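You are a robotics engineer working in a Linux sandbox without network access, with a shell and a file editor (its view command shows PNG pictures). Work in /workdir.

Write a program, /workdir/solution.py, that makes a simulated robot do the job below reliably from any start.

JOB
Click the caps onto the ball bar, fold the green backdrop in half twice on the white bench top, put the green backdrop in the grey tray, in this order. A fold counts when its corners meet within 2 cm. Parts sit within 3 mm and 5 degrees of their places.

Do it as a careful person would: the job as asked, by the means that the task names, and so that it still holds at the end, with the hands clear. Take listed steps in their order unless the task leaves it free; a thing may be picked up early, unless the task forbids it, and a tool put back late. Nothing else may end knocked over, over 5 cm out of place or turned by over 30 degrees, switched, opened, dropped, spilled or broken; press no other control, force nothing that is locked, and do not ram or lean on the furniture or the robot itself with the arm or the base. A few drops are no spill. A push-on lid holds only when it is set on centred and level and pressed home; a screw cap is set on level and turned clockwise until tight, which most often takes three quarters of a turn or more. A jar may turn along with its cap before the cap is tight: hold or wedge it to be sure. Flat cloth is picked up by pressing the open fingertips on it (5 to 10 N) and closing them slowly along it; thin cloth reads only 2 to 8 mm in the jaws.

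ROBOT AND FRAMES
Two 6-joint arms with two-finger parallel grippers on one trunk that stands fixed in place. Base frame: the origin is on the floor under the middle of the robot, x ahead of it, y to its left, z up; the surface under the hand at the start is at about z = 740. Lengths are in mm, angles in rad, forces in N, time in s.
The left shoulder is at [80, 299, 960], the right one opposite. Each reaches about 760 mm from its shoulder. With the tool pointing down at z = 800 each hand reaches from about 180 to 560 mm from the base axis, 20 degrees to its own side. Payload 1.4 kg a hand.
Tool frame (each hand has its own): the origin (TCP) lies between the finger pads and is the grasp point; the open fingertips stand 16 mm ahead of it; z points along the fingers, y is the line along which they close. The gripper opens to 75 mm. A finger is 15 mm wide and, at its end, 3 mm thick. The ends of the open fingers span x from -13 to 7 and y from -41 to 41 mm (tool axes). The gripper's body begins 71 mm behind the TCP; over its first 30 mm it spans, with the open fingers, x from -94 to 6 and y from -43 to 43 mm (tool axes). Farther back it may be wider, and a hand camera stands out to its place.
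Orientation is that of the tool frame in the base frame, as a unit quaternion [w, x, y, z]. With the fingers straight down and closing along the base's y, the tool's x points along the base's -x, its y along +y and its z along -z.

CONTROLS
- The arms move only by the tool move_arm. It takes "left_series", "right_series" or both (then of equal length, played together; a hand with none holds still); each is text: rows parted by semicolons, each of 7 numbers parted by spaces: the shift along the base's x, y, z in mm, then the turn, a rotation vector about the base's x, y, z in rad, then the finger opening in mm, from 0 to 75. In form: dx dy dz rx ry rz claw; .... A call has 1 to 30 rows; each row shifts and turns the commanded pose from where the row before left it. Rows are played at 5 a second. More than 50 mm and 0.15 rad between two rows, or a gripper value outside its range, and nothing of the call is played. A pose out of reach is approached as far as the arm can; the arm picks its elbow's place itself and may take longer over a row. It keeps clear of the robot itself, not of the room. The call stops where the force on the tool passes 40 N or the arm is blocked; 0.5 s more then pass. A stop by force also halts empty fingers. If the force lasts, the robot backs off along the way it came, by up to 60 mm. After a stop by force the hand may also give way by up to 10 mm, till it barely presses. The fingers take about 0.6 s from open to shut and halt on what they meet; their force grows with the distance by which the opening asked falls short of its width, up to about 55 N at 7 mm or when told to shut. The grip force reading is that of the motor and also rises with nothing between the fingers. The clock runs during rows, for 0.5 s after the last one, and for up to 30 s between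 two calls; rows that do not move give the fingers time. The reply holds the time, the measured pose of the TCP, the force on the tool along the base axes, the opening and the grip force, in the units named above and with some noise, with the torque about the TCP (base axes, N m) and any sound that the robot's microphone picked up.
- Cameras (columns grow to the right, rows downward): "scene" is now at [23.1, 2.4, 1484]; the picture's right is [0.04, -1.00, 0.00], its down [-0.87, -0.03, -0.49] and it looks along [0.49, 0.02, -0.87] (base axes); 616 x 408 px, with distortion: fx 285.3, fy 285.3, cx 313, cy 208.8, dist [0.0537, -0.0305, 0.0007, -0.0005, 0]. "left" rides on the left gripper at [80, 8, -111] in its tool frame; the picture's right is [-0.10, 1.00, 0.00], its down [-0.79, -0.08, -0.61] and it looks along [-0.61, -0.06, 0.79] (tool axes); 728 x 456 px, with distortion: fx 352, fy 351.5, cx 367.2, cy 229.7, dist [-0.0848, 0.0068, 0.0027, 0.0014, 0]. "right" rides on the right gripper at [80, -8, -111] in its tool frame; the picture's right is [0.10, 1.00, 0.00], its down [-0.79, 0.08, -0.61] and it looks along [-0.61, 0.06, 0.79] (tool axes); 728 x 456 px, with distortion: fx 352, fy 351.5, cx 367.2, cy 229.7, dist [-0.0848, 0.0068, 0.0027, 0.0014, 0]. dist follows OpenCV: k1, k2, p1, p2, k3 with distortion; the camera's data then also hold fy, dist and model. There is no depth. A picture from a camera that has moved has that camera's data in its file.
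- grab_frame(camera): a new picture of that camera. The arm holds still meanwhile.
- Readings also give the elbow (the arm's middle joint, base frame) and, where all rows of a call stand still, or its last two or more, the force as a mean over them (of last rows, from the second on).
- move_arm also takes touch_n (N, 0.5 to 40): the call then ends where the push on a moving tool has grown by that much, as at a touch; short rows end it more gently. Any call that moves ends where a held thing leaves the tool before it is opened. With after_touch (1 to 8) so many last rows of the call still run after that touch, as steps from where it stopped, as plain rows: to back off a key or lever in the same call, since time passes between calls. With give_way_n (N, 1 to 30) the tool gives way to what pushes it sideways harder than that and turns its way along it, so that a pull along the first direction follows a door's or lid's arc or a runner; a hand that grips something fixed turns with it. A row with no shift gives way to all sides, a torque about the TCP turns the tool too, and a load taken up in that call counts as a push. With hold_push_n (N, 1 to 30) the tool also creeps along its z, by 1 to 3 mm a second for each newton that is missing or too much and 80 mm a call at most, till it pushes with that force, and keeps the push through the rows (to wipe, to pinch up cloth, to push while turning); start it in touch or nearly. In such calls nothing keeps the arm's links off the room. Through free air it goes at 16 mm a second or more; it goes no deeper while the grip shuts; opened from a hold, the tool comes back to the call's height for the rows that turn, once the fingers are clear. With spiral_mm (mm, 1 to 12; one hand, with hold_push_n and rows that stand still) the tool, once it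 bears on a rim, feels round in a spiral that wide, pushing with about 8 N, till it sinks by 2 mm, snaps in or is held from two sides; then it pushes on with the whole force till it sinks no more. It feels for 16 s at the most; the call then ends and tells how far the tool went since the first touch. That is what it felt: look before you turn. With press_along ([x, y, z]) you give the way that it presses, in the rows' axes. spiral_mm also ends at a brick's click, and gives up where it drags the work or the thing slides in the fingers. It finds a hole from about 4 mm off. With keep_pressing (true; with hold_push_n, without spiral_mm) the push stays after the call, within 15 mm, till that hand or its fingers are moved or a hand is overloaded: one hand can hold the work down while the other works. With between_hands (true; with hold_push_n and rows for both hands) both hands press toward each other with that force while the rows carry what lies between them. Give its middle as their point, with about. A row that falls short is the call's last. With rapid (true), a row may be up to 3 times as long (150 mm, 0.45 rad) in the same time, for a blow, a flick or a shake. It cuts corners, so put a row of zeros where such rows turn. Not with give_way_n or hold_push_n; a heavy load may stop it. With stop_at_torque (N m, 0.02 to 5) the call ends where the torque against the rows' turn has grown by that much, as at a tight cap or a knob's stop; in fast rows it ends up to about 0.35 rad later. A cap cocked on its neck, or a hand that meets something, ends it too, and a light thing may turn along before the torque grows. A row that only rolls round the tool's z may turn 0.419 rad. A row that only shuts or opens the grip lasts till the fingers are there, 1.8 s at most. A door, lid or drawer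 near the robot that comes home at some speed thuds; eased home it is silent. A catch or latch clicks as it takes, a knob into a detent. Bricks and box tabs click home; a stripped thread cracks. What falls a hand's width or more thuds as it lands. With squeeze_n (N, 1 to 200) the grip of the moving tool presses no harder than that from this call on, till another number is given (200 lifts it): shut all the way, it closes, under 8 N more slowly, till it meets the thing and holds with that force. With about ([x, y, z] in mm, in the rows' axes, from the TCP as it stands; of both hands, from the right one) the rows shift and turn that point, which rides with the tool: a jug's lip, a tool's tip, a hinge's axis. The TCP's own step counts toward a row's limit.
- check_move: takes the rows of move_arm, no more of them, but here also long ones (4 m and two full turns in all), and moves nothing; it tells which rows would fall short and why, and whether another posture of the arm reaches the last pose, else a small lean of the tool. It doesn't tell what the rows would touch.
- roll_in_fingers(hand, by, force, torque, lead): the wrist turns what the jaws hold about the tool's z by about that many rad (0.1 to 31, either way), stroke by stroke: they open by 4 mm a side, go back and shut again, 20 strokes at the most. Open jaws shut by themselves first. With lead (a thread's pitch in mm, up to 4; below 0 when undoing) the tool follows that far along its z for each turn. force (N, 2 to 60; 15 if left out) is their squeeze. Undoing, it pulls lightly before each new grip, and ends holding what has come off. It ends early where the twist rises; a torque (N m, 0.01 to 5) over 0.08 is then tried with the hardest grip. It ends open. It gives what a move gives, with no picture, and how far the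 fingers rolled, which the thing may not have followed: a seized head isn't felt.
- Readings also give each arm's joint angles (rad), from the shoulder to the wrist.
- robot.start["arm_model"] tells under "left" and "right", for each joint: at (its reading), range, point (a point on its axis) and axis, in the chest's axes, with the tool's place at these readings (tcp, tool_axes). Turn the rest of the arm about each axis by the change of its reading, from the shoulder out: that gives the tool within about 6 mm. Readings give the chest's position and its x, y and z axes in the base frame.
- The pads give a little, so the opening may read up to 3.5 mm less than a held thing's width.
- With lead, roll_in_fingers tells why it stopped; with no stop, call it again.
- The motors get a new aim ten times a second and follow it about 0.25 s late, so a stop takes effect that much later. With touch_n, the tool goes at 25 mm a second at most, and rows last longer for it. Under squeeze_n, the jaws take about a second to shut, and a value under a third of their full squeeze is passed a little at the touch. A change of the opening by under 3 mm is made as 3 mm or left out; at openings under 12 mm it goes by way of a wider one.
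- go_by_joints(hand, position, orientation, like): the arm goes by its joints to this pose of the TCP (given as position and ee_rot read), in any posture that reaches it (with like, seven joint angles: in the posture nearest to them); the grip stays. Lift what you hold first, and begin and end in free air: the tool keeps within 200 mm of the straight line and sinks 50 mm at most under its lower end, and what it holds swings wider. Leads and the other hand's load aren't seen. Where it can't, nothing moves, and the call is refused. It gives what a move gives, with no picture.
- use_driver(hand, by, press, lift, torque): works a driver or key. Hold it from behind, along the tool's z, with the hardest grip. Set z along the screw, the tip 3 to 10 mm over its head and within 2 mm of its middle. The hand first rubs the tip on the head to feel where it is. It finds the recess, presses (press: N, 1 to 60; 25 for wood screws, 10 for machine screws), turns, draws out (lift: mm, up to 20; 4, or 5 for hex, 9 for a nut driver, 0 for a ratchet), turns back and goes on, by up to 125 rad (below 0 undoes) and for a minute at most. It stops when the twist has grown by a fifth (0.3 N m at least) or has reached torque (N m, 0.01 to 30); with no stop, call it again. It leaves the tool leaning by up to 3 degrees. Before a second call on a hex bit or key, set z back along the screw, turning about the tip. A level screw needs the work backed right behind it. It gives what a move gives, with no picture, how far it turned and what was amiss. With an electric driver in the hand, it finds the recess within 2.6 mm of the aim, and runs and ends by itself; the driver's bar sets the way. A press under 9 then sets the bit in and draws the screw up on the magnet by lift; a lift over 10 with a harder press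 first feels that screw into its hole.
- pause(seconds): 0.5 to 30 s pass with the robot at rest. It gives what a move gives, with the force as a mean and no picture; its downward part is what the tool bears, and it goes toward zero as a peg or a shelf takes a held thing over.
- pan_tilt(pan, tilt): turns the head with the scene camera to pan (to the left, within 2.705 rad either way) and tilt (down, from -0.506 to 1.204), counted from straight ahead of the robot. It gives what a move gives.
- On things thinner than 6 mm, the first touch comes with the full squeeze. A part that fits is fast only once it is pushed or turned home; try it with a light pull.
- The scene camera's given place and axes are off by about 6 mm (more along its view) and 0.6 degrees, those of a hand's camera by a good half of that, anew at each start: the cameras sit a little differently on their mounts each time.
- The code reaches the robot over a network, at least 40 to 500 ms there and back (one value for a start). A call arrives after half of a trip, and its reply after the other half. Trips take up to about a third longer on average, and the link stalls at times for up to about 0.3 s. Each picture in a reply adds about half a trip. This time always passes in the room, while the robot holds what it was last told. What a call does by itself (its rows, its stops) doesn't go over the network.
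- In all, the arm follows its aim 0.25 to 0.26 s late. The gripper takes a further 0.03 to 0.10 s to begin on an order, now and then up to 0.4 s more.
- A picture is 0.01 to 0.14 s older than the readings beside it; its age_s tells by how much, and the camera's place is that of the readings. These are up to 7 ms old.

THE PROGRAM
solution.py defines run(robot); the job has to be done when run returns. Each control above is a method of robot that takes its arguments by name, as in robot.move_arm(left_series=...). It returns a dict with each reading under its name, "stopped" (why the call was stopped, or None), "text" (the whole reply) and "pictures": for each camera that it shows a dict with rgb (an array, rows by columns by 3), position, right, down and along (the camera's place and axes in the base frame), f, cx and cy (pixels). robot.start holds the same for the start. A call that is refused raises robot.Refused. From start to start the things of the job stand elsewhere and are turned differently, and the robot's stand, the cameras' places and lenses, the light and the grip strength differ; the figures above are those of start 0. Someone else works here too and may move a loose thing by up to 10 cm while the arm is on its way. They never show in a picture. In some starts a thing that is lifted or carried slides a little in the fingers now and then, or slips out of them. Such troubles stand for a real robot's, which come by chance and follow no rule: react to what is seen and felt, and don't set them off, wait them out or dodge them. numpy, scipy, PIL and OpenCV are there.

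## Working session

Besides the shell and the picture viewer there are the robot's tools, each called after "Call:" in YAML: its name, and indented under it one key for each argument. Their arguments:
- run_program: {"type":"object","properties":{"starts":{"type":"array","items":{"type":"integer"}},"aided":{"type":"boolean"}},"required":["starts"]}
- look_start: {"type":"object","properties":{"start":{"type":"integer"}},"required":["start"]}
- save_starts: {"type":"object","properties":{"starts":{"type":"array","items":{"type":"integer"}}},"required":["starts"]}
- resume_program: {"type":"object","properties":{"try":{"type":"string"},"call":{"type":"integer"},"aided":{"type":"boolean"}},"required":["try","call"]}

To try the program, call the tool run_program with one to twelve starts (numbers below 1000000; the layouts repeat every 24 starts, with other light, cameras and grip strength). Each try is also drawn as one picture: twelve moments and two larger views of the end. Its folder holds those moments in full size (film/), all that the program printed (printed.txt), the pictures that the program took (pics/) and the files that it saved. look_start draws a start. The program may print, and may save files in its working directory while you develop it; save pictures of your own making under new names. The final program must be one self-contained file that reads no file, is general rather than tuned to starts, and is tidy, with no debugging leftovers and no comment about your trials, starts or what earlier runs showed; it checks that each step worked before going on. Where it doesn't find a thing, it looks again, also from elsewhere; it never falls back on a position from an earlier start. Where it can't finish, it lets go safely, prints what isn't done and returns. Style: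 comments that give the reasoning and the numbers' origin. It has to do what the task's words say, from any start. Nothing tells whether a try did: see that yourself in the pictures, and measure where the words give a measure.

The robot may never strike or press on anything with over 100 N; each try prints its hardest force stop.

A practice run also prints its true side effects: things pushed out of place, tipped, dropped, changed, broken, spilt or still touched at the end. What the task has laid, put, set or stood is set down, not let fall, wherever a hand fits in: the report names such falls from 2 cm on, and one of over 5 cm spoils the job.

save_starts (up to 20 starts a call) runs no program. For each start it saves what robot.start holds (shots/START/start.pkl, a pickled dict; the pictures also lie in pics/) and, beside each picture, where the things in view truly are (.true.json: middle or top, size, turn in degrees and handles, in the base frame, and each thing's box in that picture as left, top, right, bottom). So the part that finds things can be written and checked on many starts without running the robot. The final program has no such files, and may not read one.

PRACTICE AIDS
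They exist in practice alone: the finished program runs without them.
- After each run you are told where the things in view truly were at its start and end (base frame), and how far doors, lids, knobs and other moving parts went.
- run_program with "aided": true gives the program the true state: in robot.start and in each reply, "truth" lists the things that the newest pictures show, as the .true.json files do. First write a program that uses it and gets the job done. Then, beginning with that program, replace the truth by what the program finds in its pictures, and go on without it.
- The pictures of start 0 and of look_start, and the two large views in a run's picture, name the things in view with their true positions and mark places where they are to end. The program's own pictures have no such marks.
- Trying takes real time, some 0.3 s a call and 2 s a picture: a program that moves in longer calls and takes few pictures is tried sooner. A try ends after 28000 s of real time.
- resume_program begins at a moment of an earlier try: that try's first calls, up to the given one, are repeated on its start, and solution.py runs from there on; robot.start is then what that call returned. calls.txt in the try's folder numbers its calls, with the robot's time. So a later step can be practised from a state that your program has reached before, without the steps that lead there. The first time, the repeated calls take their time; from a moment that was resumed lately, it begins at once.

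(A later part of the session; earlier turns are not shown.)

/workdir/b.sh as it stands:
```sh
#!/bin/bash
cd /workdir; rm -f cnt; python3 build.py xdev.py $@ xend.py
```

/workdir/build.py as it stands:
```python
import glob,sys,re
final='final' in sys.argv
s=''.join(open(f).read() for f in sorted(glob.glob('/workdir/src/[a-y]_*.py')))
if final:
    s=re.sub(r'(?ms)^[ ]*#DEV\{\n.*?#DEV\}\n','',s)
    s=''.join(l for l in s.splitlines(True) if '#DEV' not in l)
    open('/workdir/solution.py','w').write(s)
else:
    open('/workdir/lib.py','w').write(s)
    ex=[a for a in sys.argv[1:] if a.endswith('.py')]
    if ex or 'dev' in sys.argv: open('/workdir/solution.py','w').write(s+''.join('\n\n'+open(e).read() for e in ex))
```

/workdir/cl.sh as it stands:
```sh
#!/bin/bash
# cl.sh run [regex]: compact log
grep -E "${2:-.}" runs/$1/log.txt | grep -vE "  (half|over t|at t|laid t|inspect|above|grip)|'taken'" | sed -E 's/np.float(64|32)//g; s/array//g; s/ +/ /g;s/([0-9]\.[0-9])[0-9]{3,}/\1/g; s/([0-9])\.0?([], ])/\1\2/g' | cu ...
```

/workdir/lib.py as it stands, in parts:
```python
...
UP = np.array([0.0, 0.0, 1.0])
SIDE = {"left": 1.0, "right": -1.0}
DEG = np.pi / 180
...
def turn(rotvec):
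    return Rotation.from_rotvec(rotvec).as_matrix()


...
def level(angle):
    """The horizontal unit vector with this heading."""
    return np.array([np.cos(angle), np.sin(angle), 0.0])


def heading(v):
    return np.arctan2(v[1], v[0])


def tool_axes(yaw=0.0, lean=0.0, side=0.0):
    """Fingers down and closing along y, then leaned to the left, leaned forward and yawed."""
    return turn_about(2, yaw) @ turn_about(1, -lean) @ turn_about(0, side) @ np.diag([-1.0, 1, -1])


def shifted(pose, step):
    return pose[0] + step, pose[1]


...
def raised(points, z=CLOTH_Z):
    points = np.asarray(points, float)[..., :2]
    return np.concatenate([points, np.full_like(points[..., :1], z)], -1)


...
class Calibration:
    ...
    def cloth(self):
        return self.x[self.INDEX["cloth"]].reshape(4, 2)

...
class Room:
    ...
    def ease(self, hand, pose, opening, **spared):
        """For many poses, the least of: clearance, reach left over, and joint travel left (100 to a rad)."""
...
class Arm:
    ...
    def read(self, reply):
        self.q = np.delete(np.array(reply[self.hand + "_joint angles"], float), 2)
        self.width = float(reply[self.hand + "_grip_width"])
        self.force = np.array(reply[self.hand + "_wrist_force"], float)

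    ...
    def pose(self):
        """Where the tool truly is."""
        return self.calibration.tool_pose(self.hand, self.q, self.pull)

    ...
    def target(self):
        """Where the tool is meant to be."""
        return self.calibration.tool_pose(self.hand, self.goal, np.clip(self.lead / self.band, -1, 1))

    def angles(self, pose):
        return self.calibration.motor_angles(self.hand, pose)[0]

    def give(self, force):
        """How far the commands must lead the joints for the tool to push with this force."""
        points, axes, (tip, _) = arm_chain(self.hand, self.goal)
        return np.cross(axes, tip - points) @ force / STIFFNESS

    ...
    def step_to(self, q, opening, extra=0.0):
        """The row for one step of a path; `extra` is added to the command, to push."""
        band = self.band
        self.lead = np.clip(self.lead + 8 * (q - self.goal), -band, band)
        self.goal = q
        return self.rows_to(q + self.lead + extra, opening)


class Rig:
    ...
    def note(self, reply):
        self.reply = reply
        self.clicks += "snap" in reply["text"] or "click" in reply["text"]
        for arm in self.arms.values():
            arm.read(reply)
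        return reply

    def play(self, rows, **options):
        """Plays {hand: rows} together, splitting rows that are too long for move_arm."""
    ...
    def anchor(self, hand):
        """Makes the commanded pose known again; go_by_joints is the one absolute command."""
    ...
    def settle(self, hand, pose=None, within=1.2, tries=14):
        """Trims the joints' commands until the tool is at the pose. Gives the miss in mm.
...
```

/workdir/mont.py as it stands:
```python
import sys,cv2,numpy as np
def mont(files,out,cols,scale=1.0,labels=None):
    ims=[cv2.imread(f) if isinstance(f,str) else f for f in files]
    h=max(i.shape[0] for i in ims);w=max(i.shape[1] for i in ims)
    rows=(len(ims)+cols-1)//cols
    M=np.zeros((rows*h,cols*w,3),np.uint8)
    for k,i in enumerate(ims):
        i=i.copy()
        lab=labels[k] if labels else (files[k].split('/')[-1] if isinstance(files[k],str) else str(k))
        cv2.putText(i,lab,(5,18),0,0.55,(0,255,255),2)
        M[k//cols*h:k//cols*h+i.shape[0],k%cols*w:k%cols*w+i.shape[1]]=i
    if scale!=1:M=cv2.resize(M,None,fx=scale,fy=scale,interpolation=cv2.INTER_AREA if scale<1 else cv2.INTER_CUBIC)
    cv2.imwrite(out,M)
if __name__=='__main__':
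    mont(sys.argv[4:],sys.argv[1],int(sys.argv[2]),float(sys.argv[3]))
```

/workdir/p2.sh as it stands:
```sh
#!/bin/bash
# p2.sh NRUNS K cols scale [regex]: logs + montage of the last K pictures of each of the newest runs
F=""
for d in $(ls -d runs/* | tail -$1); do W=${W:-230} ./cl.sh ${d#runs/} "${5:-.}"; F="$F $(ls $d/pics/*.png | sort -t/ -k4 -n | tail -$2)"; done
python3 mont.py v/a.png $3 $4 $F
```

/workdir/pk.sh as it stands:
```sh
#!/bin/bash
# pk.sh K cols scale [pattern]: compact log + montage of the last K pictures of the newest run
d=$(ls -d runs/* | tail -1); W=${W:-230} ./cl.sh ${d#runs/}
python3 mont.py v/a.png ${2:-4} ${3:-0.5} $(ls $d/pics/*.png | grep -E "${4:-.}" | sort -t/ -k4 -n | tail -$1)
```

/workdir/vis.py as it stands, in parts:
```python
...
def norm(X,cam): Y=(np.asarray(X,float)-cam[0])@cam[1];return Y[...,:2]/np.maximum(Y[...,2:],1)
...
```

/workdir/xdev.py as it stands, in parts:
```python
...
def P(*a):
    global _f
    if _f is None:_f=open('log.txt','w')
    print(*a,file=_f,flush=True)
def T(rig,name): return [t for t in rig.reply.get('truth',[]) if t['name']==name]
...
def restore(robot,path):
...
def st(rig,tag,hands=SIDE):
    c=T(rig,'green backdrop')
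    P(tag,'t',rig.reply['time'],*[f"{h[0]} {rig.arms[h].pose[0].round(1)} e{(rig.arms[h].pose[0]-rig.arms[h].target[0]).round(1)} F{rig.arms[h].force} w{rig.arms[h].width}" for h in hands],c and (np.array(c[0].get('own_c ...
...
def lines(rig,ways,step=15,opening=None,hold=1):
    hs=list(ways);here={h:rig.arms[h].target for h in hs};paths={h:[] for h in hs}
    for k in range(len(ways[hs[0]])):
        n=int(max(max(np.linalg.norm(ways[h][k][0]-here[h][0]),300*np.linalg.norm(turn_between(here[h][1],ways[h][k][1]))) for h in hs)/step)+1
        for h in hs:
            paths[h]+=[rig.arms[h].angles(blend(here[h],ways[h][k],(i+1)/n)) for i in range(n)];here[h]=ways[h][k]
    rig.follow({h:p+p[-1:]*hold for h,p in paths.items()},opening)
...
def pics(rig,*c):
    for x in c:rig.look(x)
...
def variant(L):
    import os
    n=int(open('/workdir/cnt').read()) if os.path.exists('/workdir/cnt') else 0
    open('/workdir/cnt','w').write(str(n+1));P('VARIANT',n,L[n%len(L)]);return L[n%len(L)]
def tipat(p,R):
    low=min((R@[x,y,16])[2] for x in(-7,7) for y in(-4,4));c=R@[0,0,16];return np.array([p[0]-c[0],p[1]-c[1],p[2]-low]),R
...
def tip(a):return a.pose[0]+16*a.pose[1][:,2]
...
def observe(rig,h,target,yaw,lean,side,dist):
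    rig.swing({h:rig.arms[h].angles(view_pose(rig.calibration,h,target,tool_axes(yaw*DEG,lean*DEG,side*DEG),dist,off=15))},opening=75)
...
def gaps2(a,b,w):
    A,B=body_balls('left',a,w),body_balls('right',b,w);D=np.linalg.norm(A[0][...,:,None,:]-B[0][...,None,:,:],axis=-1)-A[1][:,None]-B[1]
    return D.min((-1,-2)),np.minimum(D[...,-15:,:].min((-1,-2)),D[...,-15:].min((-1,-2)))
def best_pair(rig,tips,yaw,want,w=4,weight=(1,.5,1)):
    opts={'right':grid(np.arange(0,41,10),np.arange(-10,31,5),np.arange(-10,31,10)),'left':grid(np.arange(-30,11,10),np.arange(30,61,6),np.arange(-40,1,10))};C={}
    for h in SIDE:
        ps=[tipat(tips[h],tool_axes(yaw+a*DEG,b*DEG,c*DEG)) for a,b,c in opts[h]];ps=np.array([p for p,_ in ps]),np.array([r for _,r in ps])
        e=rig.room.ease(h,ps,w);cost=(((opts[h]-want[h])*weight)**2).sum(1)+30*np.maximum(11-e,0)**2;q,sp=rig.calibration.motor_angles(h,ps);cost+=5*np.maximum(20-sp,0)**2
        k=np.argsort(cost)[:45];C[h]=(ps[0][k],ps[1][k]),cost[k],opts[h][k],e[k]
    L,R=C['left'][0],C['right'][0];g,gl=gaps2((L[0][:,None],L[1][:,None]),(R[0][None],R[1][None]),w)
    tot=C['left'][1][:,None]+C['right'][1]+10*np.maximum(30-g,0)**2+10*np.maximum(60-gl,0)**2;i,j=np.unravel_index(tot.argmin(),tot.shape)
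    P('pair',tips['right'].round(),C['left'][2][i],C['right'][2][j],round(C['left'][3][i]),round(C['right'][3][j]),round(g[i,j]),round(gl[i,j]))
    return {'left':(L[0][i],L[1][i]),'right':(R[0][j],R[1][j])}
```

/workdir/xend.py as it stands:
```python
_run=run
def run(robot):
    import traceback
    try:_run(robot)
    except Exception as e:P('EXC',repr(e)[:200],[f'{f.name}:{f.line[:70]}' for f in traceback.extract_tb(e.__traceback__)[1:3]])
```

Call:
resume_program:
  try: "107_start0"
  call: 78
  aided: true

```text
start 0: the program did not end by itself; ended at 162 s after 18 calls; force stops 0; side effects: bd cloth is still touched; picture: runs/109_start0/film.png
truly, at the start (base frame, mm): sphere cap middle [653.0, 451.0, 759.0], turned -31.0 degrees; sphere cap middle [361.0, 394.0, 759.0], turned 169.0 degrees; sphere cap middle [281.0, 362.0, 759.0], turned -144.0 degrees; sphere cap middle [476.0, 379.0, 759.0], turned 149.0 degrees; green backdrop middle [440.0, 44.0, 741.0], its own corners [[278.0, 225.0, 741.0], [296.0, -154.0, 741.0], [604.0, -137.0, 741.0], [582.0, 241.0, 742.0]], 98% lying open; white bench top top [498.0, -295.0, 740.0], turned -90.0 degrees; tray top [412.0, -342.0, 744.0], turned -90.0 degrees; ball bar middle [383.0, 290.0, 771.0], turned -90.0 degrees; grey tray middle [412.0, -342.0, 752.0], turned -90.0 degrees
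truly, at the end (base frame, mm): sphere cap middle [653.0, 451.0, 759.0], turned -31.0 degrees; sphere cap middle [361.0, 394.0, 759.0], turned 169.0 degrees; sphere cap middle [281.0, 362.0, 759.0], turned -144.0 degrees; sphere cap middle [476.0, 379.0, 759.0], turned 149.0 degrees; green backdrop middle [466.0, 28.0, 746.0], its own corners [[583.0, 192.0, 741.0], [490.0, -130.0, 770.0], [494.0, -131.0, 772.0], [582.0, 190.0, 743.0]], 47% lying open; white bench top top [498.0, -295.0, 740.0], turned -90.0 degrees; tray top [412.0, -342.0, 744.0], turned -90.0 degrees; grey tray middle [412.0, -342.0, 752.0], turned -90.0 degrees; ball bar middle [383.0, 290.0, 771.0], turned -90.0 degrees; hexagon post middle [467.0, -546.0, 776.0], turned -90.0 degrees; hexagon post middle [525.0, -546.0, 776.0], turned -90.0 degrees; hexagon post middle [409.0, -546.0, 776.0], turned -90.0 degrees; hexagon post middle [351.0, -546.0, 776.0], turned -90.0 degrees; post holder middle [438.0, -575.0, 747.0], turned -90.0 degrees
```

```bash
cd /workdir; ./pk.sh 10 4 0.5
```

```text
VARIANT 0 (43, 220, -7)
((29.0), (91.6))
press right [ 0.75 -0.06 2.83] tilt 0 14.5
press left [-3.85 1.1 0.89] tilt 0.1 17.0
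shut right inner moved -2.9 w 3.1 55.4
shut left inner moved -2.6 w 7.1 12.4
{'left': ([ 365.21, -101.54, 741 ]), 'right': ([ 489.53, -132.04, 741 ])} 35
pinched t 159.9 ([[583, 192, 741], [489, -132, 745], [494, -134, 747], [582, 190, 743]], 762, 0.47)
lift t 161.5 l [ 352.1 -102.4 786 ] e[-1.9 -2.1 -1.7] F[-1 -0.4 -4.3] w3.1 r [ 489.7 -133.8 787.2] e[-2 1.3 -2.2] F[-1.6 -0.7 -2.9] w2.7 ([[583, 192, 741], [490, -130, 770], [495, -131, 772], [582, 190, 743]], 786, 0.47)
```

```bash
cd /workdir; tail -2 runs/109_start0/printed.txt; python3 - <<'E'
s=open('xdev.py').read()
s=s.replace("D=np.linalg.norm(A[0][...,:,None,:]-B[0][...,None,:,:],axis=-1)-A[1][:,None]-B[1]","a,b=A[0].astype('f'),B[0].astype('f');D=np.sqrt(np.maximum((a*a).sum(-1)[...,:,None]+(b*b).sum(-1)[...,None,:]-2*a@np.swapaxes(b,-1,-2),0))-(A[1][:,None]+B[1]).astype('f')")
s=s.replace("g,gl=gaps2((L[0][:,None],L[1][:,None]),(R[0][None],R[1][None]),w)","g,gl=np.moveaxis(np.array([gaps2((p,a),R,w) for p,a in zip(*L)]),1,0)")
open('xdev.py','w').write(s)
E
./b.sh x59.py
```

```text
(no output)
```

Call:
resume_program:
  try: "107_start0"
  call: 78
  aided: true

```text
start 0: the program ran to its end; ended at 174 s after 25 calls; force stops 0; side effects: bd cloth is still touched; picture: runs/110_start0/film.png
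truly, at the start (base frame, mm): sphere cap middle [653.0, 451.0, 759.0], turned -31.0 degrees; sphere cap middle [361.0, 394.0, 759.0], turned 169.0 degrees; sphere cap middle [281.0, 362.0, 759.0], turned -144.0 degrees; sphere cap middle [476.0, 379.0, 759.0], turned 149.0 degrees; green backdrop middle [440.0, 44.0, 741.0], its own corners [[278.0, 225.0, 741.0], [296.0, -154.0, 741.0], [604.0, -137.0, 741.0], [582.0, 241.0, 742.0]], 98% lying open; white bench top top [498.0, -295.0, 740.0], turned -90.0 degrees; tray top [412.0, -342.0, 744.0], turned -90.0 degrees; ball bar middle [383.0, 290.0, 771.0], turned -90.0 degrees; grey tray middle [412.0, -342.0, 752.0], turned -90.0 degrees
truly, at the end (base frame, mm): sphere cap middle [653.0, 451.0, 759.0], turned -31.0 degrees; sphere cap middle [281.0, 362.0, 759.0], turned -144.0 degrees; green backdrop middle [485.0, -13.0, 745.0], its own corners [[565.0, 80.0, 741.0], [547.0, 10.0, 747.0], [548.0, 18.0, 762.0], [564.0, 77.0, 743.0]], 26% lying open; ball bar middle [383.0, 290.0, 771.0], turned -90.0 degrees; grey tray middle [412.0, -342.0, 752.0], turned -90.0 degrees
```

```bash
cd /workdir; ./pk.sh 10 4 0.5
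```

```text
VARIANT 0 (43, 220, -7)
((29.0), (91.6))
press right [-2.48 -1.17 3.05] tilt -0.5 13.2
press left [-4.06 1.86 1.6 ] tilt 0.4 14.2
shut right inner moved 0.3 w 4.8 6.8
shut left inner moved -3 w 5.4 6.3
{'left': ([ 365.21, -101.54, 741 ]), 'right': ([ 489.53, -132.04, 741 ])} 35
pinched t 159.9 ([[583, 194, 741], [497, -137, 740], [496, -134, 747], [582, 192, 743]], 766, 0.47)
lift t 162.1 l [ 353.1 -100.5 787.3] e[-0.9 -0.2 -1.1] F[-1 0.5 -4.6] w3.1 r [ 489.8 -131.5 788.1] e[-2 3.7 -1.5] F[-0.7 -0.3 -3.8] w3.1 ([[583, 194, 741], [489, -134, 757], [497, -129, 773], [582, 192, 743]], 792, 0.46)
pair [ 490 -132 861] [ 0 54 0] [ 0 -5 10] 12 17 38 87
pair [ 490 -132 961] [ 0 60 0] [10 10 10] 43 16 28 67
high t 165.5 l [353.3 -98.2 974.3] e[0.5 0.3 0.4] F[ 1.3 2.3 -4.4] w3.1 r [ 486.8 -136.5 976.9] e[-0.8 -0.8 -0.3] F[-2.9 -2.3 -4.3] w3.1 ([[563, 61, 741], [493, -137, 949], [496, -132, 968], [561, 59, 743]], 981, 0.28)
pair [ 490 -132 901] [ 0 60 0] [ 0 0 10] 12 18 37 84
turn t 167.6 l [350.4 -94.3 910.2] e[-2 3.1 -5.6] F[ 0.5 -0.4 3.4] w3.1 r [ 486.7 -133.4 915.2] e[-1.2 0.2 -3.3] F[-2.3 -0.9 1.3] w3.1 ([[563, 58, 741], [489, -135, 886], [496, -131, 903], [561, 56, 743]], 919, 0.28)
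dy 157.8 dx 16.3
pair [514 -99 871] [ 0 60 -10] [ 0 5 10] 45 18 30 113
pair [536 -12 781] [ 0 54 -10] [10 20 10] 30 35 29 108
pair [543 17 755] [ 0 48 0] [10 20 20] 23 25 30 100
down t 174 l [406 48.7 771.7] e[-1.3 0.3 -1.2] F[-3.6 4.3 2.6] w3.1 r [534.7 13.5 774.2] e[-2.1 -0.5 -0 ] F[-0.7 1 4 ] w3.1 ([[565, 80, 741], [547, 10, 747], [548, 18, 762], [564, 77, 743]], 774, 0.26)
```

View /workdir/v/a.png

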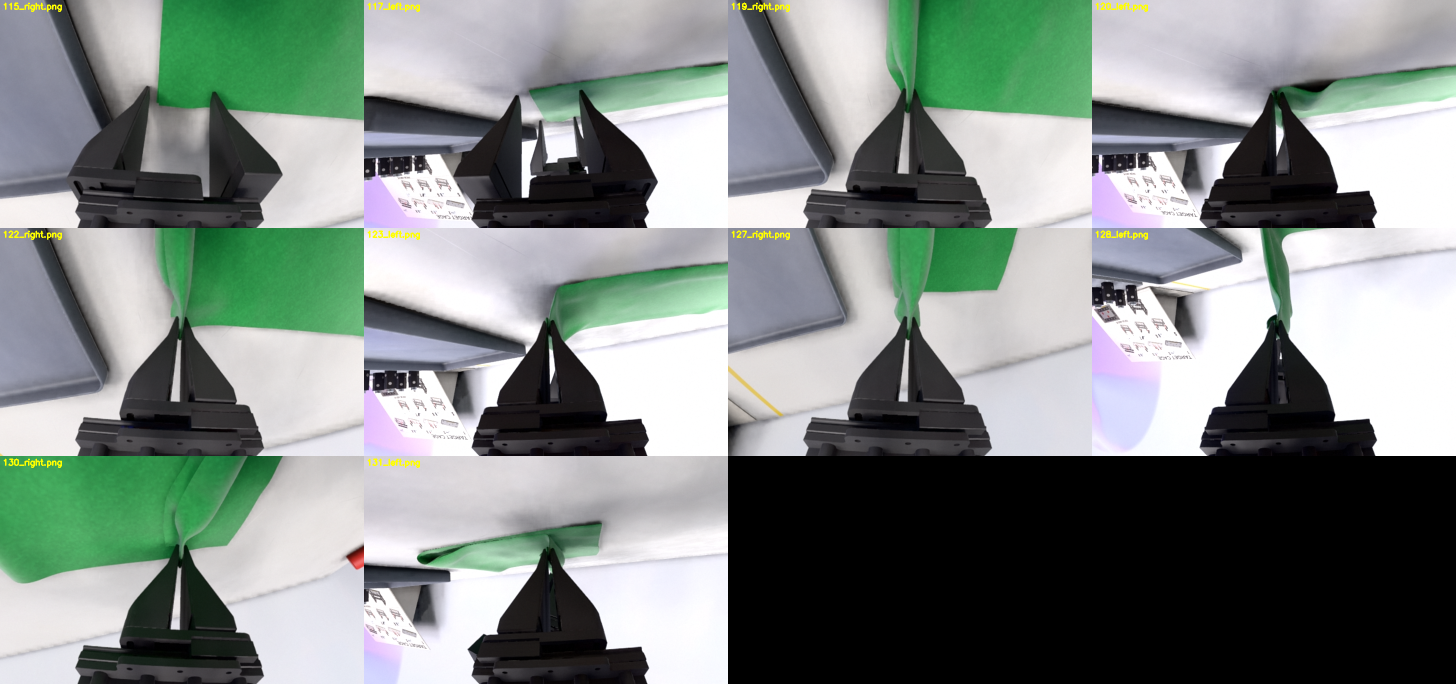

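```bash
cd /workdir; tail -1 runs/110_start0/calls.txt; cat > x60.py <<'E'
def finger_pose(p,R,w,s):
    "pose with the tip of finger s (tool y sign) at p"
    c=R@[0,s*w/2,16];low=min((R@[k,s*(w/2+e),16])[2] for k in(-7,7) for e in(0,3));return np.array([p[0]-c[0],p[1]-c[1],p[2]-low]),R
def run(robot):
    F,zt,adv,side=variant([(3,5,0,20),(0,10,15,20),(3,5,0,0)])
    rig=restore(robot,'/workdir/runs/110_start0/state.pkl');cal=rig.calibration;globals().update(rig.more)
    C=cloth(rig);D=(C[0]+C[3])/2;d=(D-tip(rig.arms['right']))@v-43;dx=(D-tip(rig.arms['right']))@u-9
    T0={h:raised(tip(rig.arms[h]))+d*v+dx*u for h in SIDE};R={h:rig.arms[h].target[1] for h in SIDE}
    if side==0:R={'right':tool_axes(heading(u)+10*DEG,30*DEG,0),'left':tool_axes(heading(u),46*DEG,-25*DEG)}
    def at(y,z,w):return {h:finger_pose(T0[h]+(y-2)*v+z*UP,R[h],w,-1) for h in SIDE}
    W=at(0,12,4);P(gaps2(W['left'],W['right'],60),[rig.room.ease(h,(W[h][0][None],W[h][1][None]),4) for h in SIDE])
    lines(rig,{h:[W[h]] for h in SIDE},step=6);st(rig,'near',[])
    lines(rig,{h:[at(0,zt,4)[h]] for h in SIDE},step=3)
    rows={h:[] for h in SIDE}
    for w in(0,0,10,16,24,32,40,50,60,60):
        W=at(adv*w/60,zt,max(w,4))
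        for h in SIDE:a=rig.arms[h];rows[h].append(a.step_to(a.angles(W[h]),w,a.give(-F*UP)))
    rig.play(rows);st(rig,'open');pics(rig,'right','left')
    lines(rig,{h:[at(adv+5,20,60)[h],at(adv+15,60,60)[h]] for h in SIDE},step=8);st(rig,'up',[]);pics(rig,'right','left')
E
./b.sh x60.py
```

```text
103 174.2 s grab_frame
```

Call:
resume_program:
  try: "110_start0"
  call: 103
  aided: true

```text
start 0: the program ran to its end; ended at 183 s after 8 calls; force stops 0; side effects: none; picture: runs/111_start0/film.png
truly, at the start (base frame, mm): sphere cap middle [653.0, 451.0, 759.0], turned -31.0 degrees; sphere cap middle [361.0, 394.0, 759.0], turned 169.0 degrees; sphere cap middle [281.0, 362.0, 759.0], turned -144.0 degrees; sphere cap middle [476.0, 379.0, 759.0], turned 149.0 degrees; green backdrop middle [440.0, 44.0, 741.0], its own corners [[278.0, 225.0, 741.0], [296.0, -154.0, 741.0], [604.0, -137.0, 741.0], [582.0, 241.0, 742.0]], 98% lying open; white bench top top [498.0, -295.0, 740.0], turned -90.0 degrees; tray top [412.0, -342.0, 744.0], turned -90.0 degrees; ball bar middle [383.0, 290.0, 771.0], turned -90.0 degrees; grey tray middle [412.0, -342.0, 752.0], turned -90.0 degrees
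truly, at the end (base frame, mm): sphere cap middle [653.0, 451.0, 759.0], turned -31.0 degrees; sphere cap middle [361.0, 394.0, 759.0], turned 169.0 degrees; sphere cap middle [281.0, 362.0, 759.0], turned -144.0 degrees; green backdrop middle [495.0, 14.0, 744.0], its own corners [[588.0, 87.0, 741.0], [576.0, 59.0, 769.0], [584.0, 72.0, 758.0], [586.0, 85.0, 743.0]], 26% lying open; tray top [412.0, -342.0, 744.0], turned -90.0 degrees; ball bar middle [383.0, 290.0, 771.0], turned -90.0 degrees; grey tray middle [412.0, -342.0, 752.0], turned -90.0 degrees
```

Call:
resume_program:
  try: "110_start0"
  call: 103
  aided: true

```text
start 0: the program ran to its end; ended at 183 s after 8 calls; force stops 0; side effects: none; picture: runs/112_start0/film.png
truly, at the start (base frame, mm): sphere cap middle [653.0, 451.0, 759.0], turned -31.0 degrees; sphere cap middle [361.0, 394.0, 759.0], turned 169.0 degrees; sphere cap middle [281.0, 362.0, 759.0], turned -144.0 degrees; sphere cap middle [476.0, 379.0, 759.0], turned 149.0 degrees; green backdrop middle [440.0, 44.0, 741.0], its own corners [[278.0, 225.0, 741.0], [296.0, -154.0, 741.0], [604.0, -137.0, 741.0], [582.0, 241.0, 742.0]], 98% lying open; white bench top top [498.0, -295.0, 740.0], turned -90.0 degrees; tray top [412.0, -342.0, 744.0], turned -90.0 degrees; ball bar middle [383.0, 290.0, 771.0], turned -90.0 degrees; grey tray middle [412.0, -342.0, 752.0], turned -90.0 degrees
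truly, at the end (base frame, mm): sphere cap middle [653.0, 451.0, 759.0], turned -31.0 degrees; sphere cap middle [361.0, 394.0, 759.0], turned 169.0 degrees; sphere cap middle [281.0, 362.0, 759.0], turned -144.0 degrees; sphere cap middle [476.0, 379.0, 759.0], turned 149.0 degrees; green backdrop middle [497.0, 9.0, 744.0], its own corners [[571.0, 103.0, 741.0], [563.0, 73.0, 772.0], [568.0, 87.0, 758.0], [570.0, 100.0, 743.0]], 26% lying open; tray top [412.0, -342.0, 744.0], turned -90.0 degrees; ball bar middle [383.0, 290.0, 771.0], turned -90.0 degrees; grey tray middle [412.0, -342.0, 752.0], turned -90.0 degrees
```

Call:
resume_program:
  try: "110_start0"
  call: 103
  aided: true

```text
start 0: the program ran to its end; ended at 187 s after 8 calls; force stops 0; side effects: none; picture: runs/113_start0/film.png
truly, at the start (base frame, mm): sphere cap middle [653.0, 451.0, 759.0], turned -31.0 degrees; sphere cap middle [361.0, 394.0, 759.0], turned 169.0 degrees; sphere cap middle [281.0, 362.0, 759.0], turned -144.0 degrees; sphere cap middle [476.0, 379.0, 759.0], turned 149.0 degrees; green backdrop middle [440.0, 44.0, 741.0], its own corners [[278.0, 225.0, 741.0], [296.0, -154.0, 741.0], [604.0, -137.0, 741.0], [582.0, 241.0, 742.0]], 98% lying open; white bench top top [498.0, -295.0, 740.0], turned -90.0 degrees; tray top [412.0, -342.0, 744.0], turned -90.0 degrees; ball bar middle [383.0, 290.0, 771.0], turned -90.0 degrees; grey tray middle [412.0, -342.0, 752.0], turned -90.0 degrees
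truly, at the end (base frame, mm): sphere cap middle [653.0, 451.0, 759.0], turned -31.0 degrees; sphere cap middle [361.0, 394.0, 759.0], turned 169.0 degrees; sphere cap middle [281.0, 362.0, 759.0], turned -144.0 degrees; green backdrop middle [488.0, 17.0, 744.0], its own corners [[595.0, 67.0, 741.0], [552.0, 9.0, 750.0], [587.0, 53.0, 758.0], [593.0, 65.0, 743.0]], 26% lying open; white bench top top [498.0, -295.0, 740.0], turned -90.0 degrees; tray top [412.0, -342.0, 744.0], turned -90.0 degrees; ball bar middle [383.0, 290.0, 771.0], turned -90.0 degrees; grey tray middle [412.0, -342.0, 752.0], turned -90.0 degrees
```

```bash
cd /workdir; ./p2.sh 3 4 4 0.5
```

```text
VARIANT 0 (3, 5, 0, 20)
((9.1), (94.5)) [([19.82]), ([23])]
near t 175.8 ([[570, 100, 741], [553, 28, 747], [554, 37, 760], [569, 98, 743]], 771, 0.26)
open t 179.7 l [407.1 89.3 755.1] e[-9.4 -7 -4.8] F[ 1.7 -6.1 -1 ] w59.5 r [546 55 776] e[ 6.4 -4 1.5] F[-9.6 -8.2 5.8] w60.5 ([[588, 87, 741], [557, 22, 746], [584, 71, 758], [586, 85, 743]], 765, 0.26)
up t 182.7 ([[588, 87, 741], [576, 59, 769], [584, 72, 758], [586, 85, 743]], 769, 0.26)
VARIANT 1 (0, 10, 15, 20)
((9.1), (94.5)) [([19.82]), ([23])]
near t 175.8 ([[570, 100, 741], [554, 28, 747], [554, 37, 760], [569, 98, 743]], 772, 0.26)
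open t 179.5 l [417.3 112.4 761.9] e[-2.8 1.6 -3 ] F[ 3.6 -3.6 -4.6] w59.8 r [544.9 74.5 777 ] e[ 1.7 0.9 -2.5] F[-7.5 -5.5 1.6] w59.8 ([[571, 102, 741], [554, 37, 747], [568, 86, 758], [570, 100, 743]], 767, 0.26)
up t 182.3 ([[571, 103, 741], [563, 73, 772], [568, 87, 758], [570, 100, 743]], 772, 0.26)
VARIANT 2 (3, 5, 0, 0)
((-6.8), (63.8)) [([13.85]), ([11.15])]
near t 179.4 ([[573, 97, 741], [554, 30, 747], [553, 41, 761], [572, 94, 743]], 772, 0.26)
open t 183.3 l [435.7 86.9 765 ] e[ 5.3 -9.2 10.8] F[-5.8 0.5 11.1] w59.5 r [540.5 49.6 765.3] e[ 6 -11.5 1.3] F[-0.7 -3.5 6.8] w59.8 ([[590, 70, 741], [548, 5, 746], [584, 44, 758], [589, 67, 744]], 770, 0.26)
up t 186.3 ([[595, 67, 741], [552, 9, 750], [587, 53, 758], [593, 65, 743]], 762, 0.26)
```

View /workdir/v/a.png

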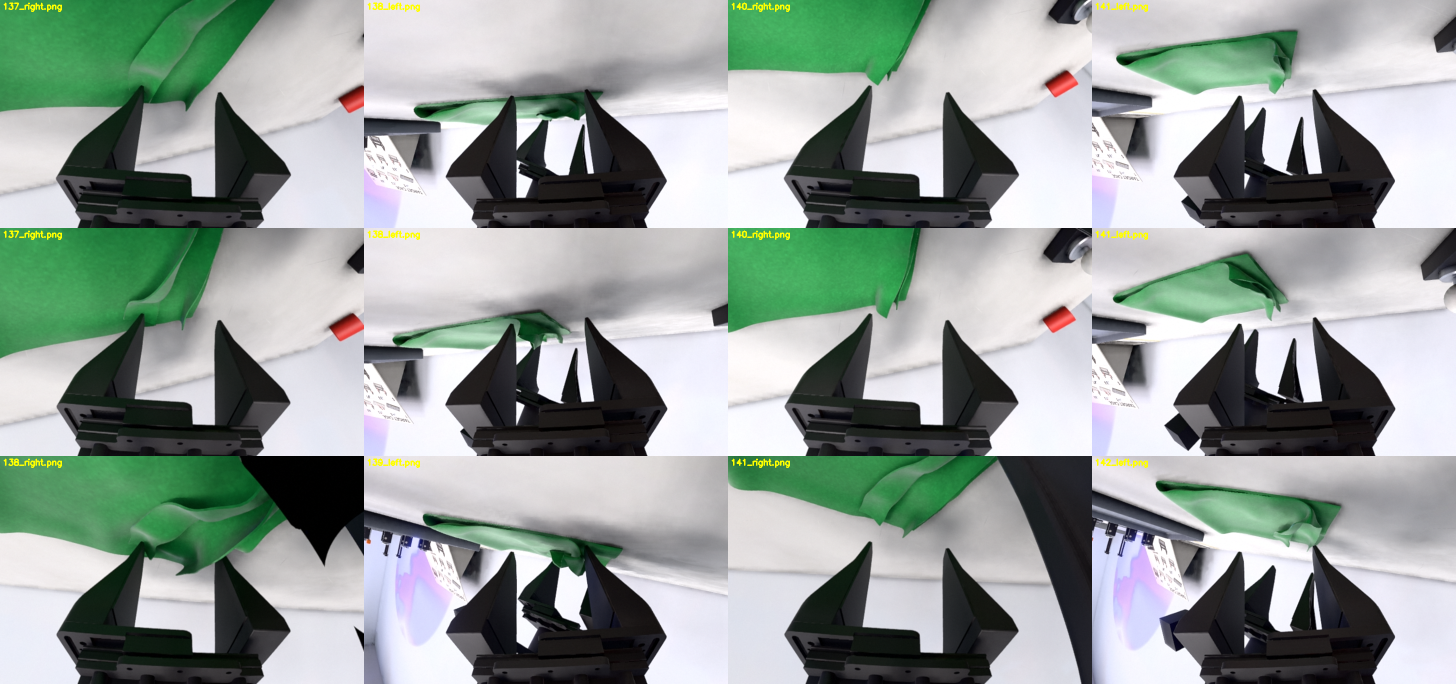

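```bash
cd /workdir; tail -1 runs/113_start0/calls.txt; cat >> xdev.py <<'E'
def finger_pose(p,R,w,s):
    "pose with the tip of finger s (tool y sign) at p"
    c=R@[0,s*w/2,16];low=min((R@[k,s*(w/2+e),16])[2] for k in(-7,7) for e in(0,3));return np.array([p[0]-c[0],p[1]-c[1],p[2]-low]),R
def reanchor(rig):
    for h,a in rig.arms.items():a.adrift=True;a.opening=min(75,a.width);rig.anchor(h)
def rel(rig,v):
    C=cloth(rig);D=(C[0]+C[3])/2;u=np.cross(v,UP);return [[int((c-D)@u),int((c-D)@v),int(c[2]-741)] for c in C[1:3]],T(rig,'green backdrop')[0]['top_z'],D[:2]
E
cat > x61.py <<'E'
def unroll(rig,h,pin,d,R,tilt=3,F=5,w=74):
    a=rig.arms[h];R=turn(-tilt*DEG*np.cross(UP,d))@R
    def at(x,z=0):return finger_pose(pin+z*UP,R,x,-1)
    lines(rig,{h:[at(4,45)]},opening=0,step=25);lines(rig,{h:[at(4,20),at(4,10)]},step=8)
    rows=[a.step_to(a.angles(at(4,z)),0) for z in(4,0)];e=a.give(-F*UP)
    rig.play({h:rows+[a.step_to(a.goal,0,e*t) for t in(.5,1,1)]});dz=a.pose[0][2]-at(4)[0][2];p0=a.pose[0]-at(4)[0]
    rig.play({h:[a.step_to(a.angles(at(x,dz)),x,e) for x in list(np.arange(12,w+1,5))+[w]]});P('pin',p0,a.pose[0]-at(a.width,dz)[0],a.width,rel(rig,d));pics(rig,h)
    lines(rig,{h:[at(w,15),at(w,45)]});P('after',rel(rig,d))
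def run(robot):
    rig=restore(robot,'/workdir/runs/110_start0/state.pkl');cal=rig.calibration;reanchor(rig)
    l,r=rig.arms['left'],rig.arms['right']
    lines(rig,{'right':[shifted(r.target,np.array([-20,-200,40.]))]})
    C=cloth(rig);D=raised((C[0]+C[3])/2,746);yaw=variant([-24])*DEG;u=level(yaw);v=np.cross(UP,u);P(rel(rig,v))
    for a,b in((20,82),(130,70),(20,50)):
        C=cloth(rig);D=raised((C[0]+C[3])/2,746)
        unroll(rig,'left',D-a*u-b*v,v,tool_axes(yaw,20*DEG))
    observe(rig,'left',D-70*u-40*v,-30,30,0,250);pics(rig,'left');P(rel(rig,v))
E
./b.sh x61.py
```

```text
111 186.5 s grab_frame
```

Call:
resume_program:
  try: "113_start0"
  call: 111
  aided: true

```text
start 0: the program ran to its end; ended at 228 s after 23 calls; force stops 0; side effects: none; picture: runs/114_start0/film.png
truly, at the start (base frame, mm): sphere cap middle [653.0, 451.0, 759.0], turned -31.0 degrees; sphere cap middle [361.0, 394.0, 759.0], turned 169.0 degrees; sphere cap middle [281.0, 362.0, 759.0], turned -144.0 degrees; sphere cap middle [476.0, 379.0, 759.0], turned 149.0 degrees; green backdrop middle [440.0, 44.0, 741.0], its own corners [[278.0, 225.0, 741.0], [296.0, -154.0, 741.0], [604.0, -137.0, 741.0], [582.0, 241.0, 742.0]], 98% lying open; white bench top top [498.0, -295.0, 740.0], turned -90.0 degrees; tray top [412.0, -342.0, 744.0], turned -90.0 degrees; ball bar middle [383.0, 290.0, 771.0], turned -90.0 degrees; grey tray middle [412.0, -342.0, 752.0], turned -90.0 degrees
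truly, at the end (base frame, mm): sphere cap middle [361.0, 394.0, 759.0], turned 169.0 degrees; sphere cap middle [281.0, 362.0, 759.0], turned -144.0 degrees; sphere cap middle [476.0, 379.0, 759.0], turned 149.0 degrees; green backdrop middle [476.0, -14.0, 743.0], its own corners [[587.0, 26.0, 741.0], [569.0, 14.0, 765.0], [584.0, 21.0, 755.0], [586.0, 24.0, 743.0]], 26% lying open; white bench top top [498.0, -295.0, 740.0], turned -90.0 degrees; tray top [412.0, -342.0, 744.0], turned -90.0 degrees; grey tray middle [412.0, -342.0, 752.0], turned -90.0 degrees; ball bar middle [383.0, 290.0, 771.0], turned -90.0 degrees; hexagon post middle [525.0, -546.0, 776.0], turned -90.0 degrees; hexagon post middle [467.0, -546.0, 776.0], turned -90.0 degrees; hexagon post middle [409.0, -546.0, 776.0], turned -90.0 degrees
```

```bash
cd /workdir; ./pk.sh 4 4 0.5
```

```text
VARIANT 0 -24
([[-15, -69, 9], [-1, -14, 17]], 762, ([594, 66]))
pin [-5.21 1.42 -1.2 ] [ -9.34 -11.37 -0.23] 71.7 ([[-14, -14, 21], [0, -1, 9]], 762, ([595.5, 44 ]))
after ([[-14, -20, 26], [0, -6, 15]], 767, ([596.5, 43.5]))
pin [-5.1 1.09 -2.94] [-8.09 -9.22 -2.77] 71.7 ([[-12, -20, 25], [0, -6, 15]], 766, ([589.5, 44.5]))
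after ([[-12, -20, 25], [0, -6, 14]], 766, ([589.5, 44.5]))
pin [-5.15 -0.34 0.49] [-10.98 -10.38 -3.57] 72.1 ([[-13, -18, 26], [0, -4, 13]], 767, ([586.5, 24.5]))
after ([[-11, -17, 24], [0, -4, 14]], 765, ([586.5, 25 ]))
([[-11, -17, 24], [0, -4, 14]], 765, ([586.5, 25 ]))
```

View /workdir/v/a.png

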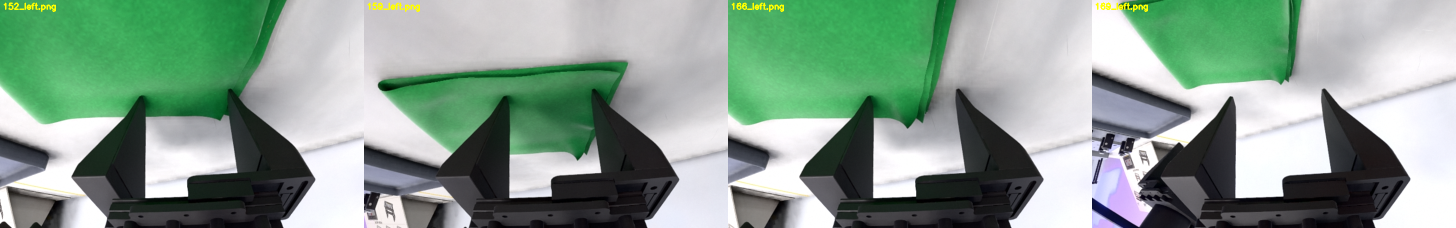

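```bash
cd /workdir; python3 - <<'E'
import cv2
from mont import mont
I=[]
for f,(x,y) in(('114_start0/pics/166_left',(380,225)),('114_start0/pics/169_left',(380,140)),('114_start0/pics/159_left',(430,290)),('112_start0/pics/140_right',(320,150)),('112_start0/pics/141_left',(360,150)),('111_start0/pics/141_left',(380,150))):
    im=cv2.imread('runs/'+f+'.png');I.append(cv2.resize(im[y-50:y+50,x-60:x+60],None,fx=4,fy=4,interpolation=cv2.INTER_CUBIC))
mont(I,'v/a.png',3)
E
```

```text
(no output)
```

View /workdir/v/a.png

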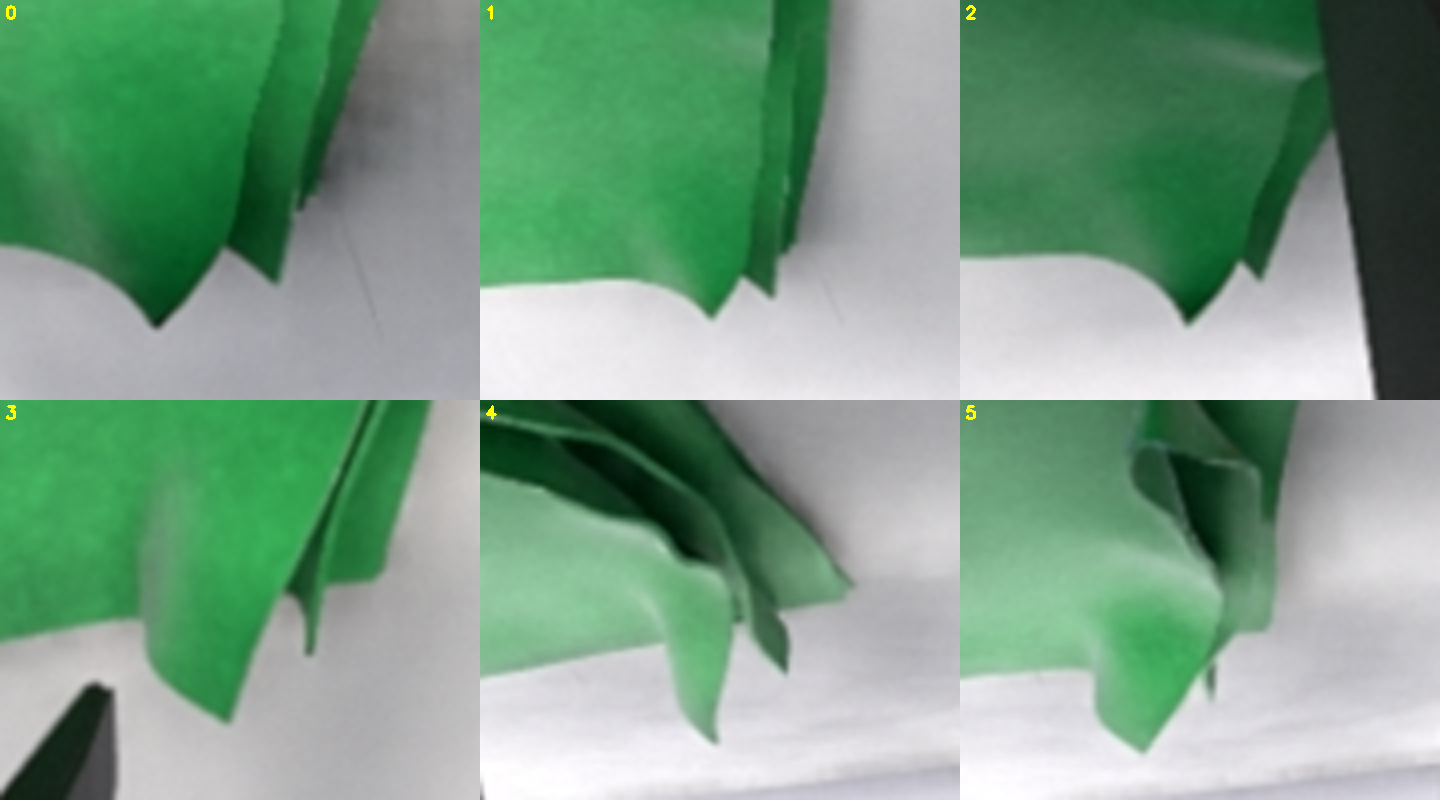

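```bash
cd /workdir; tail -1 runs/114_start0/calls.txt; cat > x62.py <<'E'
def dab(rig,h,p,R,F,t,v,slide=0):
    a=rig.arms[h]
    def at(z,y=0):return tipat(p+z*UP+y*v,R)
    lines(rig,{h:[at(45,-25)]},opening=0,step=25);lines(rig,{h:[at(15,-15),at(7)]},step=6);rig.settle(h,at(7),within=1.5,tries=3)
    rows=[a.step_to(a.angles(at(z)),0) for z in(3,0)];e=a.give(-F*UP)
    rig.play({h:rows+[a.step_to(a.goal,0,e*t) for t in(.5,1,1)]});rig.note(robot_.pause(seconds=t));P('dab',a.pose[0]-at(0)[0],a.force,rel(rig,v));pics(rig,h)
    lines(rig,{h:[at(10),at(45)]});P('after',rel(rig,v))
def run(robot):
    global robot_;robot_=robot
    rig=restore(robot,'/workdir/runs/110_start0/state.pkl');cal=rig.calibration;reanchor(rig)
    yaw=-22*DEG;u=level(yaw);v=np.cross(UP,u);P(rel(rig,v));rig.note(robot.pause(seconds=20));P(rel(rig,v))
    for a,b,F,t in((12,14,10,.5),(6,6,10,.5),(6,6,20,8)):
        C=cloth(rig);D=raised((C[0]+C[3])/2,746)
        dab(rig,'left',D-a*u-b*v,tool_axes(yaw,18*DEG),F,t,v)
    pics(rig,'left')
E
./b.sh x62.py
```

```text
134 227.7 s grab_frame
```

Call:
resume_program:
  try: "114_start0"
  call: 134
  aided: true

```text
start 0: the program ran to its end; ended at 255 s after 5 calls; force stops 1, the hardest at 40 N; side effects: bd cloth is still touched; picture: runs/115_start0/film.png
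truly, at the start (base frame, mm): sphere cap middle [653.0, 451.0, 759.0], turned -31.0 degrees; sphere cap middle [361.0, 394.0, 759.0], turned 169.0 degrees; sphere cap middle [281.0, 362.0, 759.0], turned -144.0 degrees; sphere cap middle [476.0, 379.0, 759.0], turned 149.0 degrees; green backdrop middle [440.0, 44.0, 741.0], its own corners [[278.0, 225.0, 741.0], [296.0, -154.0, 741.0], [604.0, -137.0, 741.0], [582.0, 241.0, 742.0]], 98% lying open; white bench top top [498.0, -295.0, 740.0], turned -90.0 degrees; tray top [412.0, -342.0, 744.0], turned -90.0 degrees; ball bar middle [383.0, 290.0, 771.0], turned -90.0 degrees; grey tray middle [412.0, -342.0, 752.0], turned -90.0 degrees
truly, at the end (base frame, mm): sphere cap middle [653.0, 451.0, 759.0], turned -31.0 degrees; sphere cap middle [361.0, 394.0, 759.0], turned 169.0 degrees; sphere cap middle [281.0, 362.0, 759.0], turned -144.0 degrees; sphere cap middle [476.0, 379.0, 759.0], turned 149.0 degrees; green backdrop middle [480.0, -12.0, 743.0], its own corners [[592.0, 25.0, 741.0], [575.0, 14.0, 764.0], [589.0, 20.0, 755.0], [591.0, 23.0, 743.0]], 26% lying open; white bench top top [498.0, -295.0, 740.0], turned -90.0 degrees; tray top [412.0, -342.0, 744.0], turned -90.0 degrees; grey tray middle [412.0, -342.0, 752.0], turned -90.0 degrees; ball bar middle [383.0, 290.0, 771.0], turned -90.0 degrees; hexagon post middle [525.0, -546.0, 776.0], turned -90.0 degrees; hexagon post middle [467.0, -546.0, 776.0], turned -90.0 degrees; hexagon post middle [409.0, -546.0, 776.0], turned -90.0 degrees
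```

```bash
cd /workdir; ./pk.sh 4 4 0.5
```

```text
([[-12, -16, 24], [0, -4, 14]], 765, ([586.5, 25 ]))
([[-12, -16, 24], [0, -4, 14]], 765, ([586.5, 25 ]))
 REPLY 255 ['stopped in row 10 (left hand): the force on the tool passed its limit at 40 N (the readings are from after the stop); the commanded pose is now the measured one']
EXC Stopped('stopped in row 10 (left hand): the force on the tool passed its limit at 40 N (the readings are from after the stop); the commanded pose is now the measured one') ["run:dab(rig,'left',D-a*u-b*v,tool_axes(yaw,18*DEG),F
```

View /workdir/v/a.png

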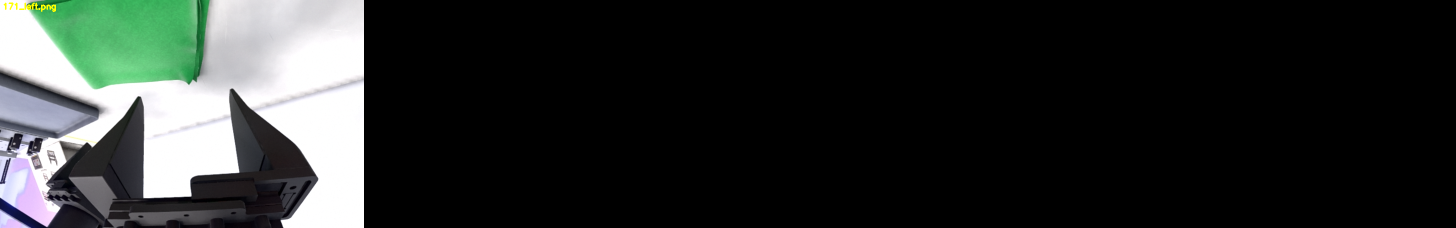

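```bash
cd /workdir; tail -6 runs/115_start0/calls.txt; sed -i "s/for h,a in rig.arms.items():a.adrift=True;a.opening=min(75,a.width);rig.anchor(h)/for h,a in rig.arms.items():a.adrift=True;a.opening=min(75,a.width);a.goal=a.q;a.lead=0*a.q;a.told=forward(h,a.q);rig.anchor(h);a.adrift and P('not anchored',h,a.q)/" xdev.py; sed -i "s/P(rel(rig,v));rig.note(robot.pause(seconds=20));P(rel(rig,v))/P(rig.arms['left'].q,rig.arms['left'].pose[0])/" x62.py; ./b.sh x62.py
```

```text
134 227.7 s grab_frame
135 228.5 s go_by_joints
136 229.3 s go_by_joints
137 249.8 s pause
138 251.8 s move_arm
139 255.0 s move_arm
```

Call:
resume_program:
  try: "114_start0"
  call: 134
  aided: true

```text
start 0: the program ran to its end; ended at 234 s after 4 calls; force stops 1, the hardest at 40 N; side effects: bd cloth is still touched; picture: runs/116_start0/film.png
truly, at the start (base frame, mm): sphere cap middle [653.0, 451.0, 759.0], turned -31.0 degrees; sphere cap middle [361.0, 394.0, 759.0], turned 169.0 degrees; sphere cap middle [281.0, 362.0, 759.0], turned -144.0 degrees; sphere cap middle [476.0, 379.0, 759.0], turned 149.0 degrees; green backdrop middle [440.0, 44.0, 741.0], its own corners [[278.0, 225.0, 741.0], [296.0, -154.0, 741.0], [604.0, -137.0, 741.0], [582.0, 241.0, 742.0]], 98% lying open; white bench top top [498.0, -295.0, 740.0], turned -90.0 degrees; tray top [412.0, -342.0, 744.0], turned -90.0 degrees; ball bar middle [383.0, 290.0, 771.0], turned -90.0 degrees; grey tray middle [412.0, -342.0, 752.0], turned -90.0 degrees
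truly, at the end (base frame, mm): sphere cap middle [653.0, 451.0, 759.0], turned -31.0 degrees; sphere cap middle [361.0, 394.0, 759.0], turned 169.0 degrees; sphere cap middle [281.0, 362.0, 759.0], turned -144.0 degrees; sphere cap middle [476.0, 379.0, 759.0], turned 149.0 degrees; green backdrop middle [482.0, -14.0, 743.0], its own corners [[595.0, 19.0, 741.0], [577.0, 8.0, 764.0], [592.0, 14.0, 755.0], [594.0, 17.0, 743.0]], 26% lying open; white bench top top [498.0, -295.0, 740.0], turned -90.0 degrees; tray top [412.0, -342.0, 744.0], turned -90.0 degrees; grey tray middle [412.0, -342.0, 752.0], turned -90.0 degrees; ball bar middle [383.0, 290.0, 771.0], turned -90.0 degrees; hexagon post middle [525.0, -546.0, 776.0], turned -90.0 degrees; hexagon post middle [467.0, -546.0, 776.0], turned -90.0 degrees; hexagon post middle [409.0, -546.0, 776.0], turned -90.0 degrees
```

```bash
cd /workdir; ./pk.sh 4 4 0.5
```

```text
[ 0.53 0.5 1.69 0.39 1.57 -0.02] [465.89 70.54 863.76]
 REPLY 234 ['stopped in row 10 (left hand): the force on the tool passed its limit at 40 N (the readings are from after the stop); the commanded pose is now the measured one']
EXC Stopped('stopped in row 10 (left hand): the force on the tool passed its limit at 40 N (the readings are from after the stop); the commanded pose is now the measured one') ["run:dab(rig,'left',D-a*u-b*v,tool_axes(yaw,18*DEG),F
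```

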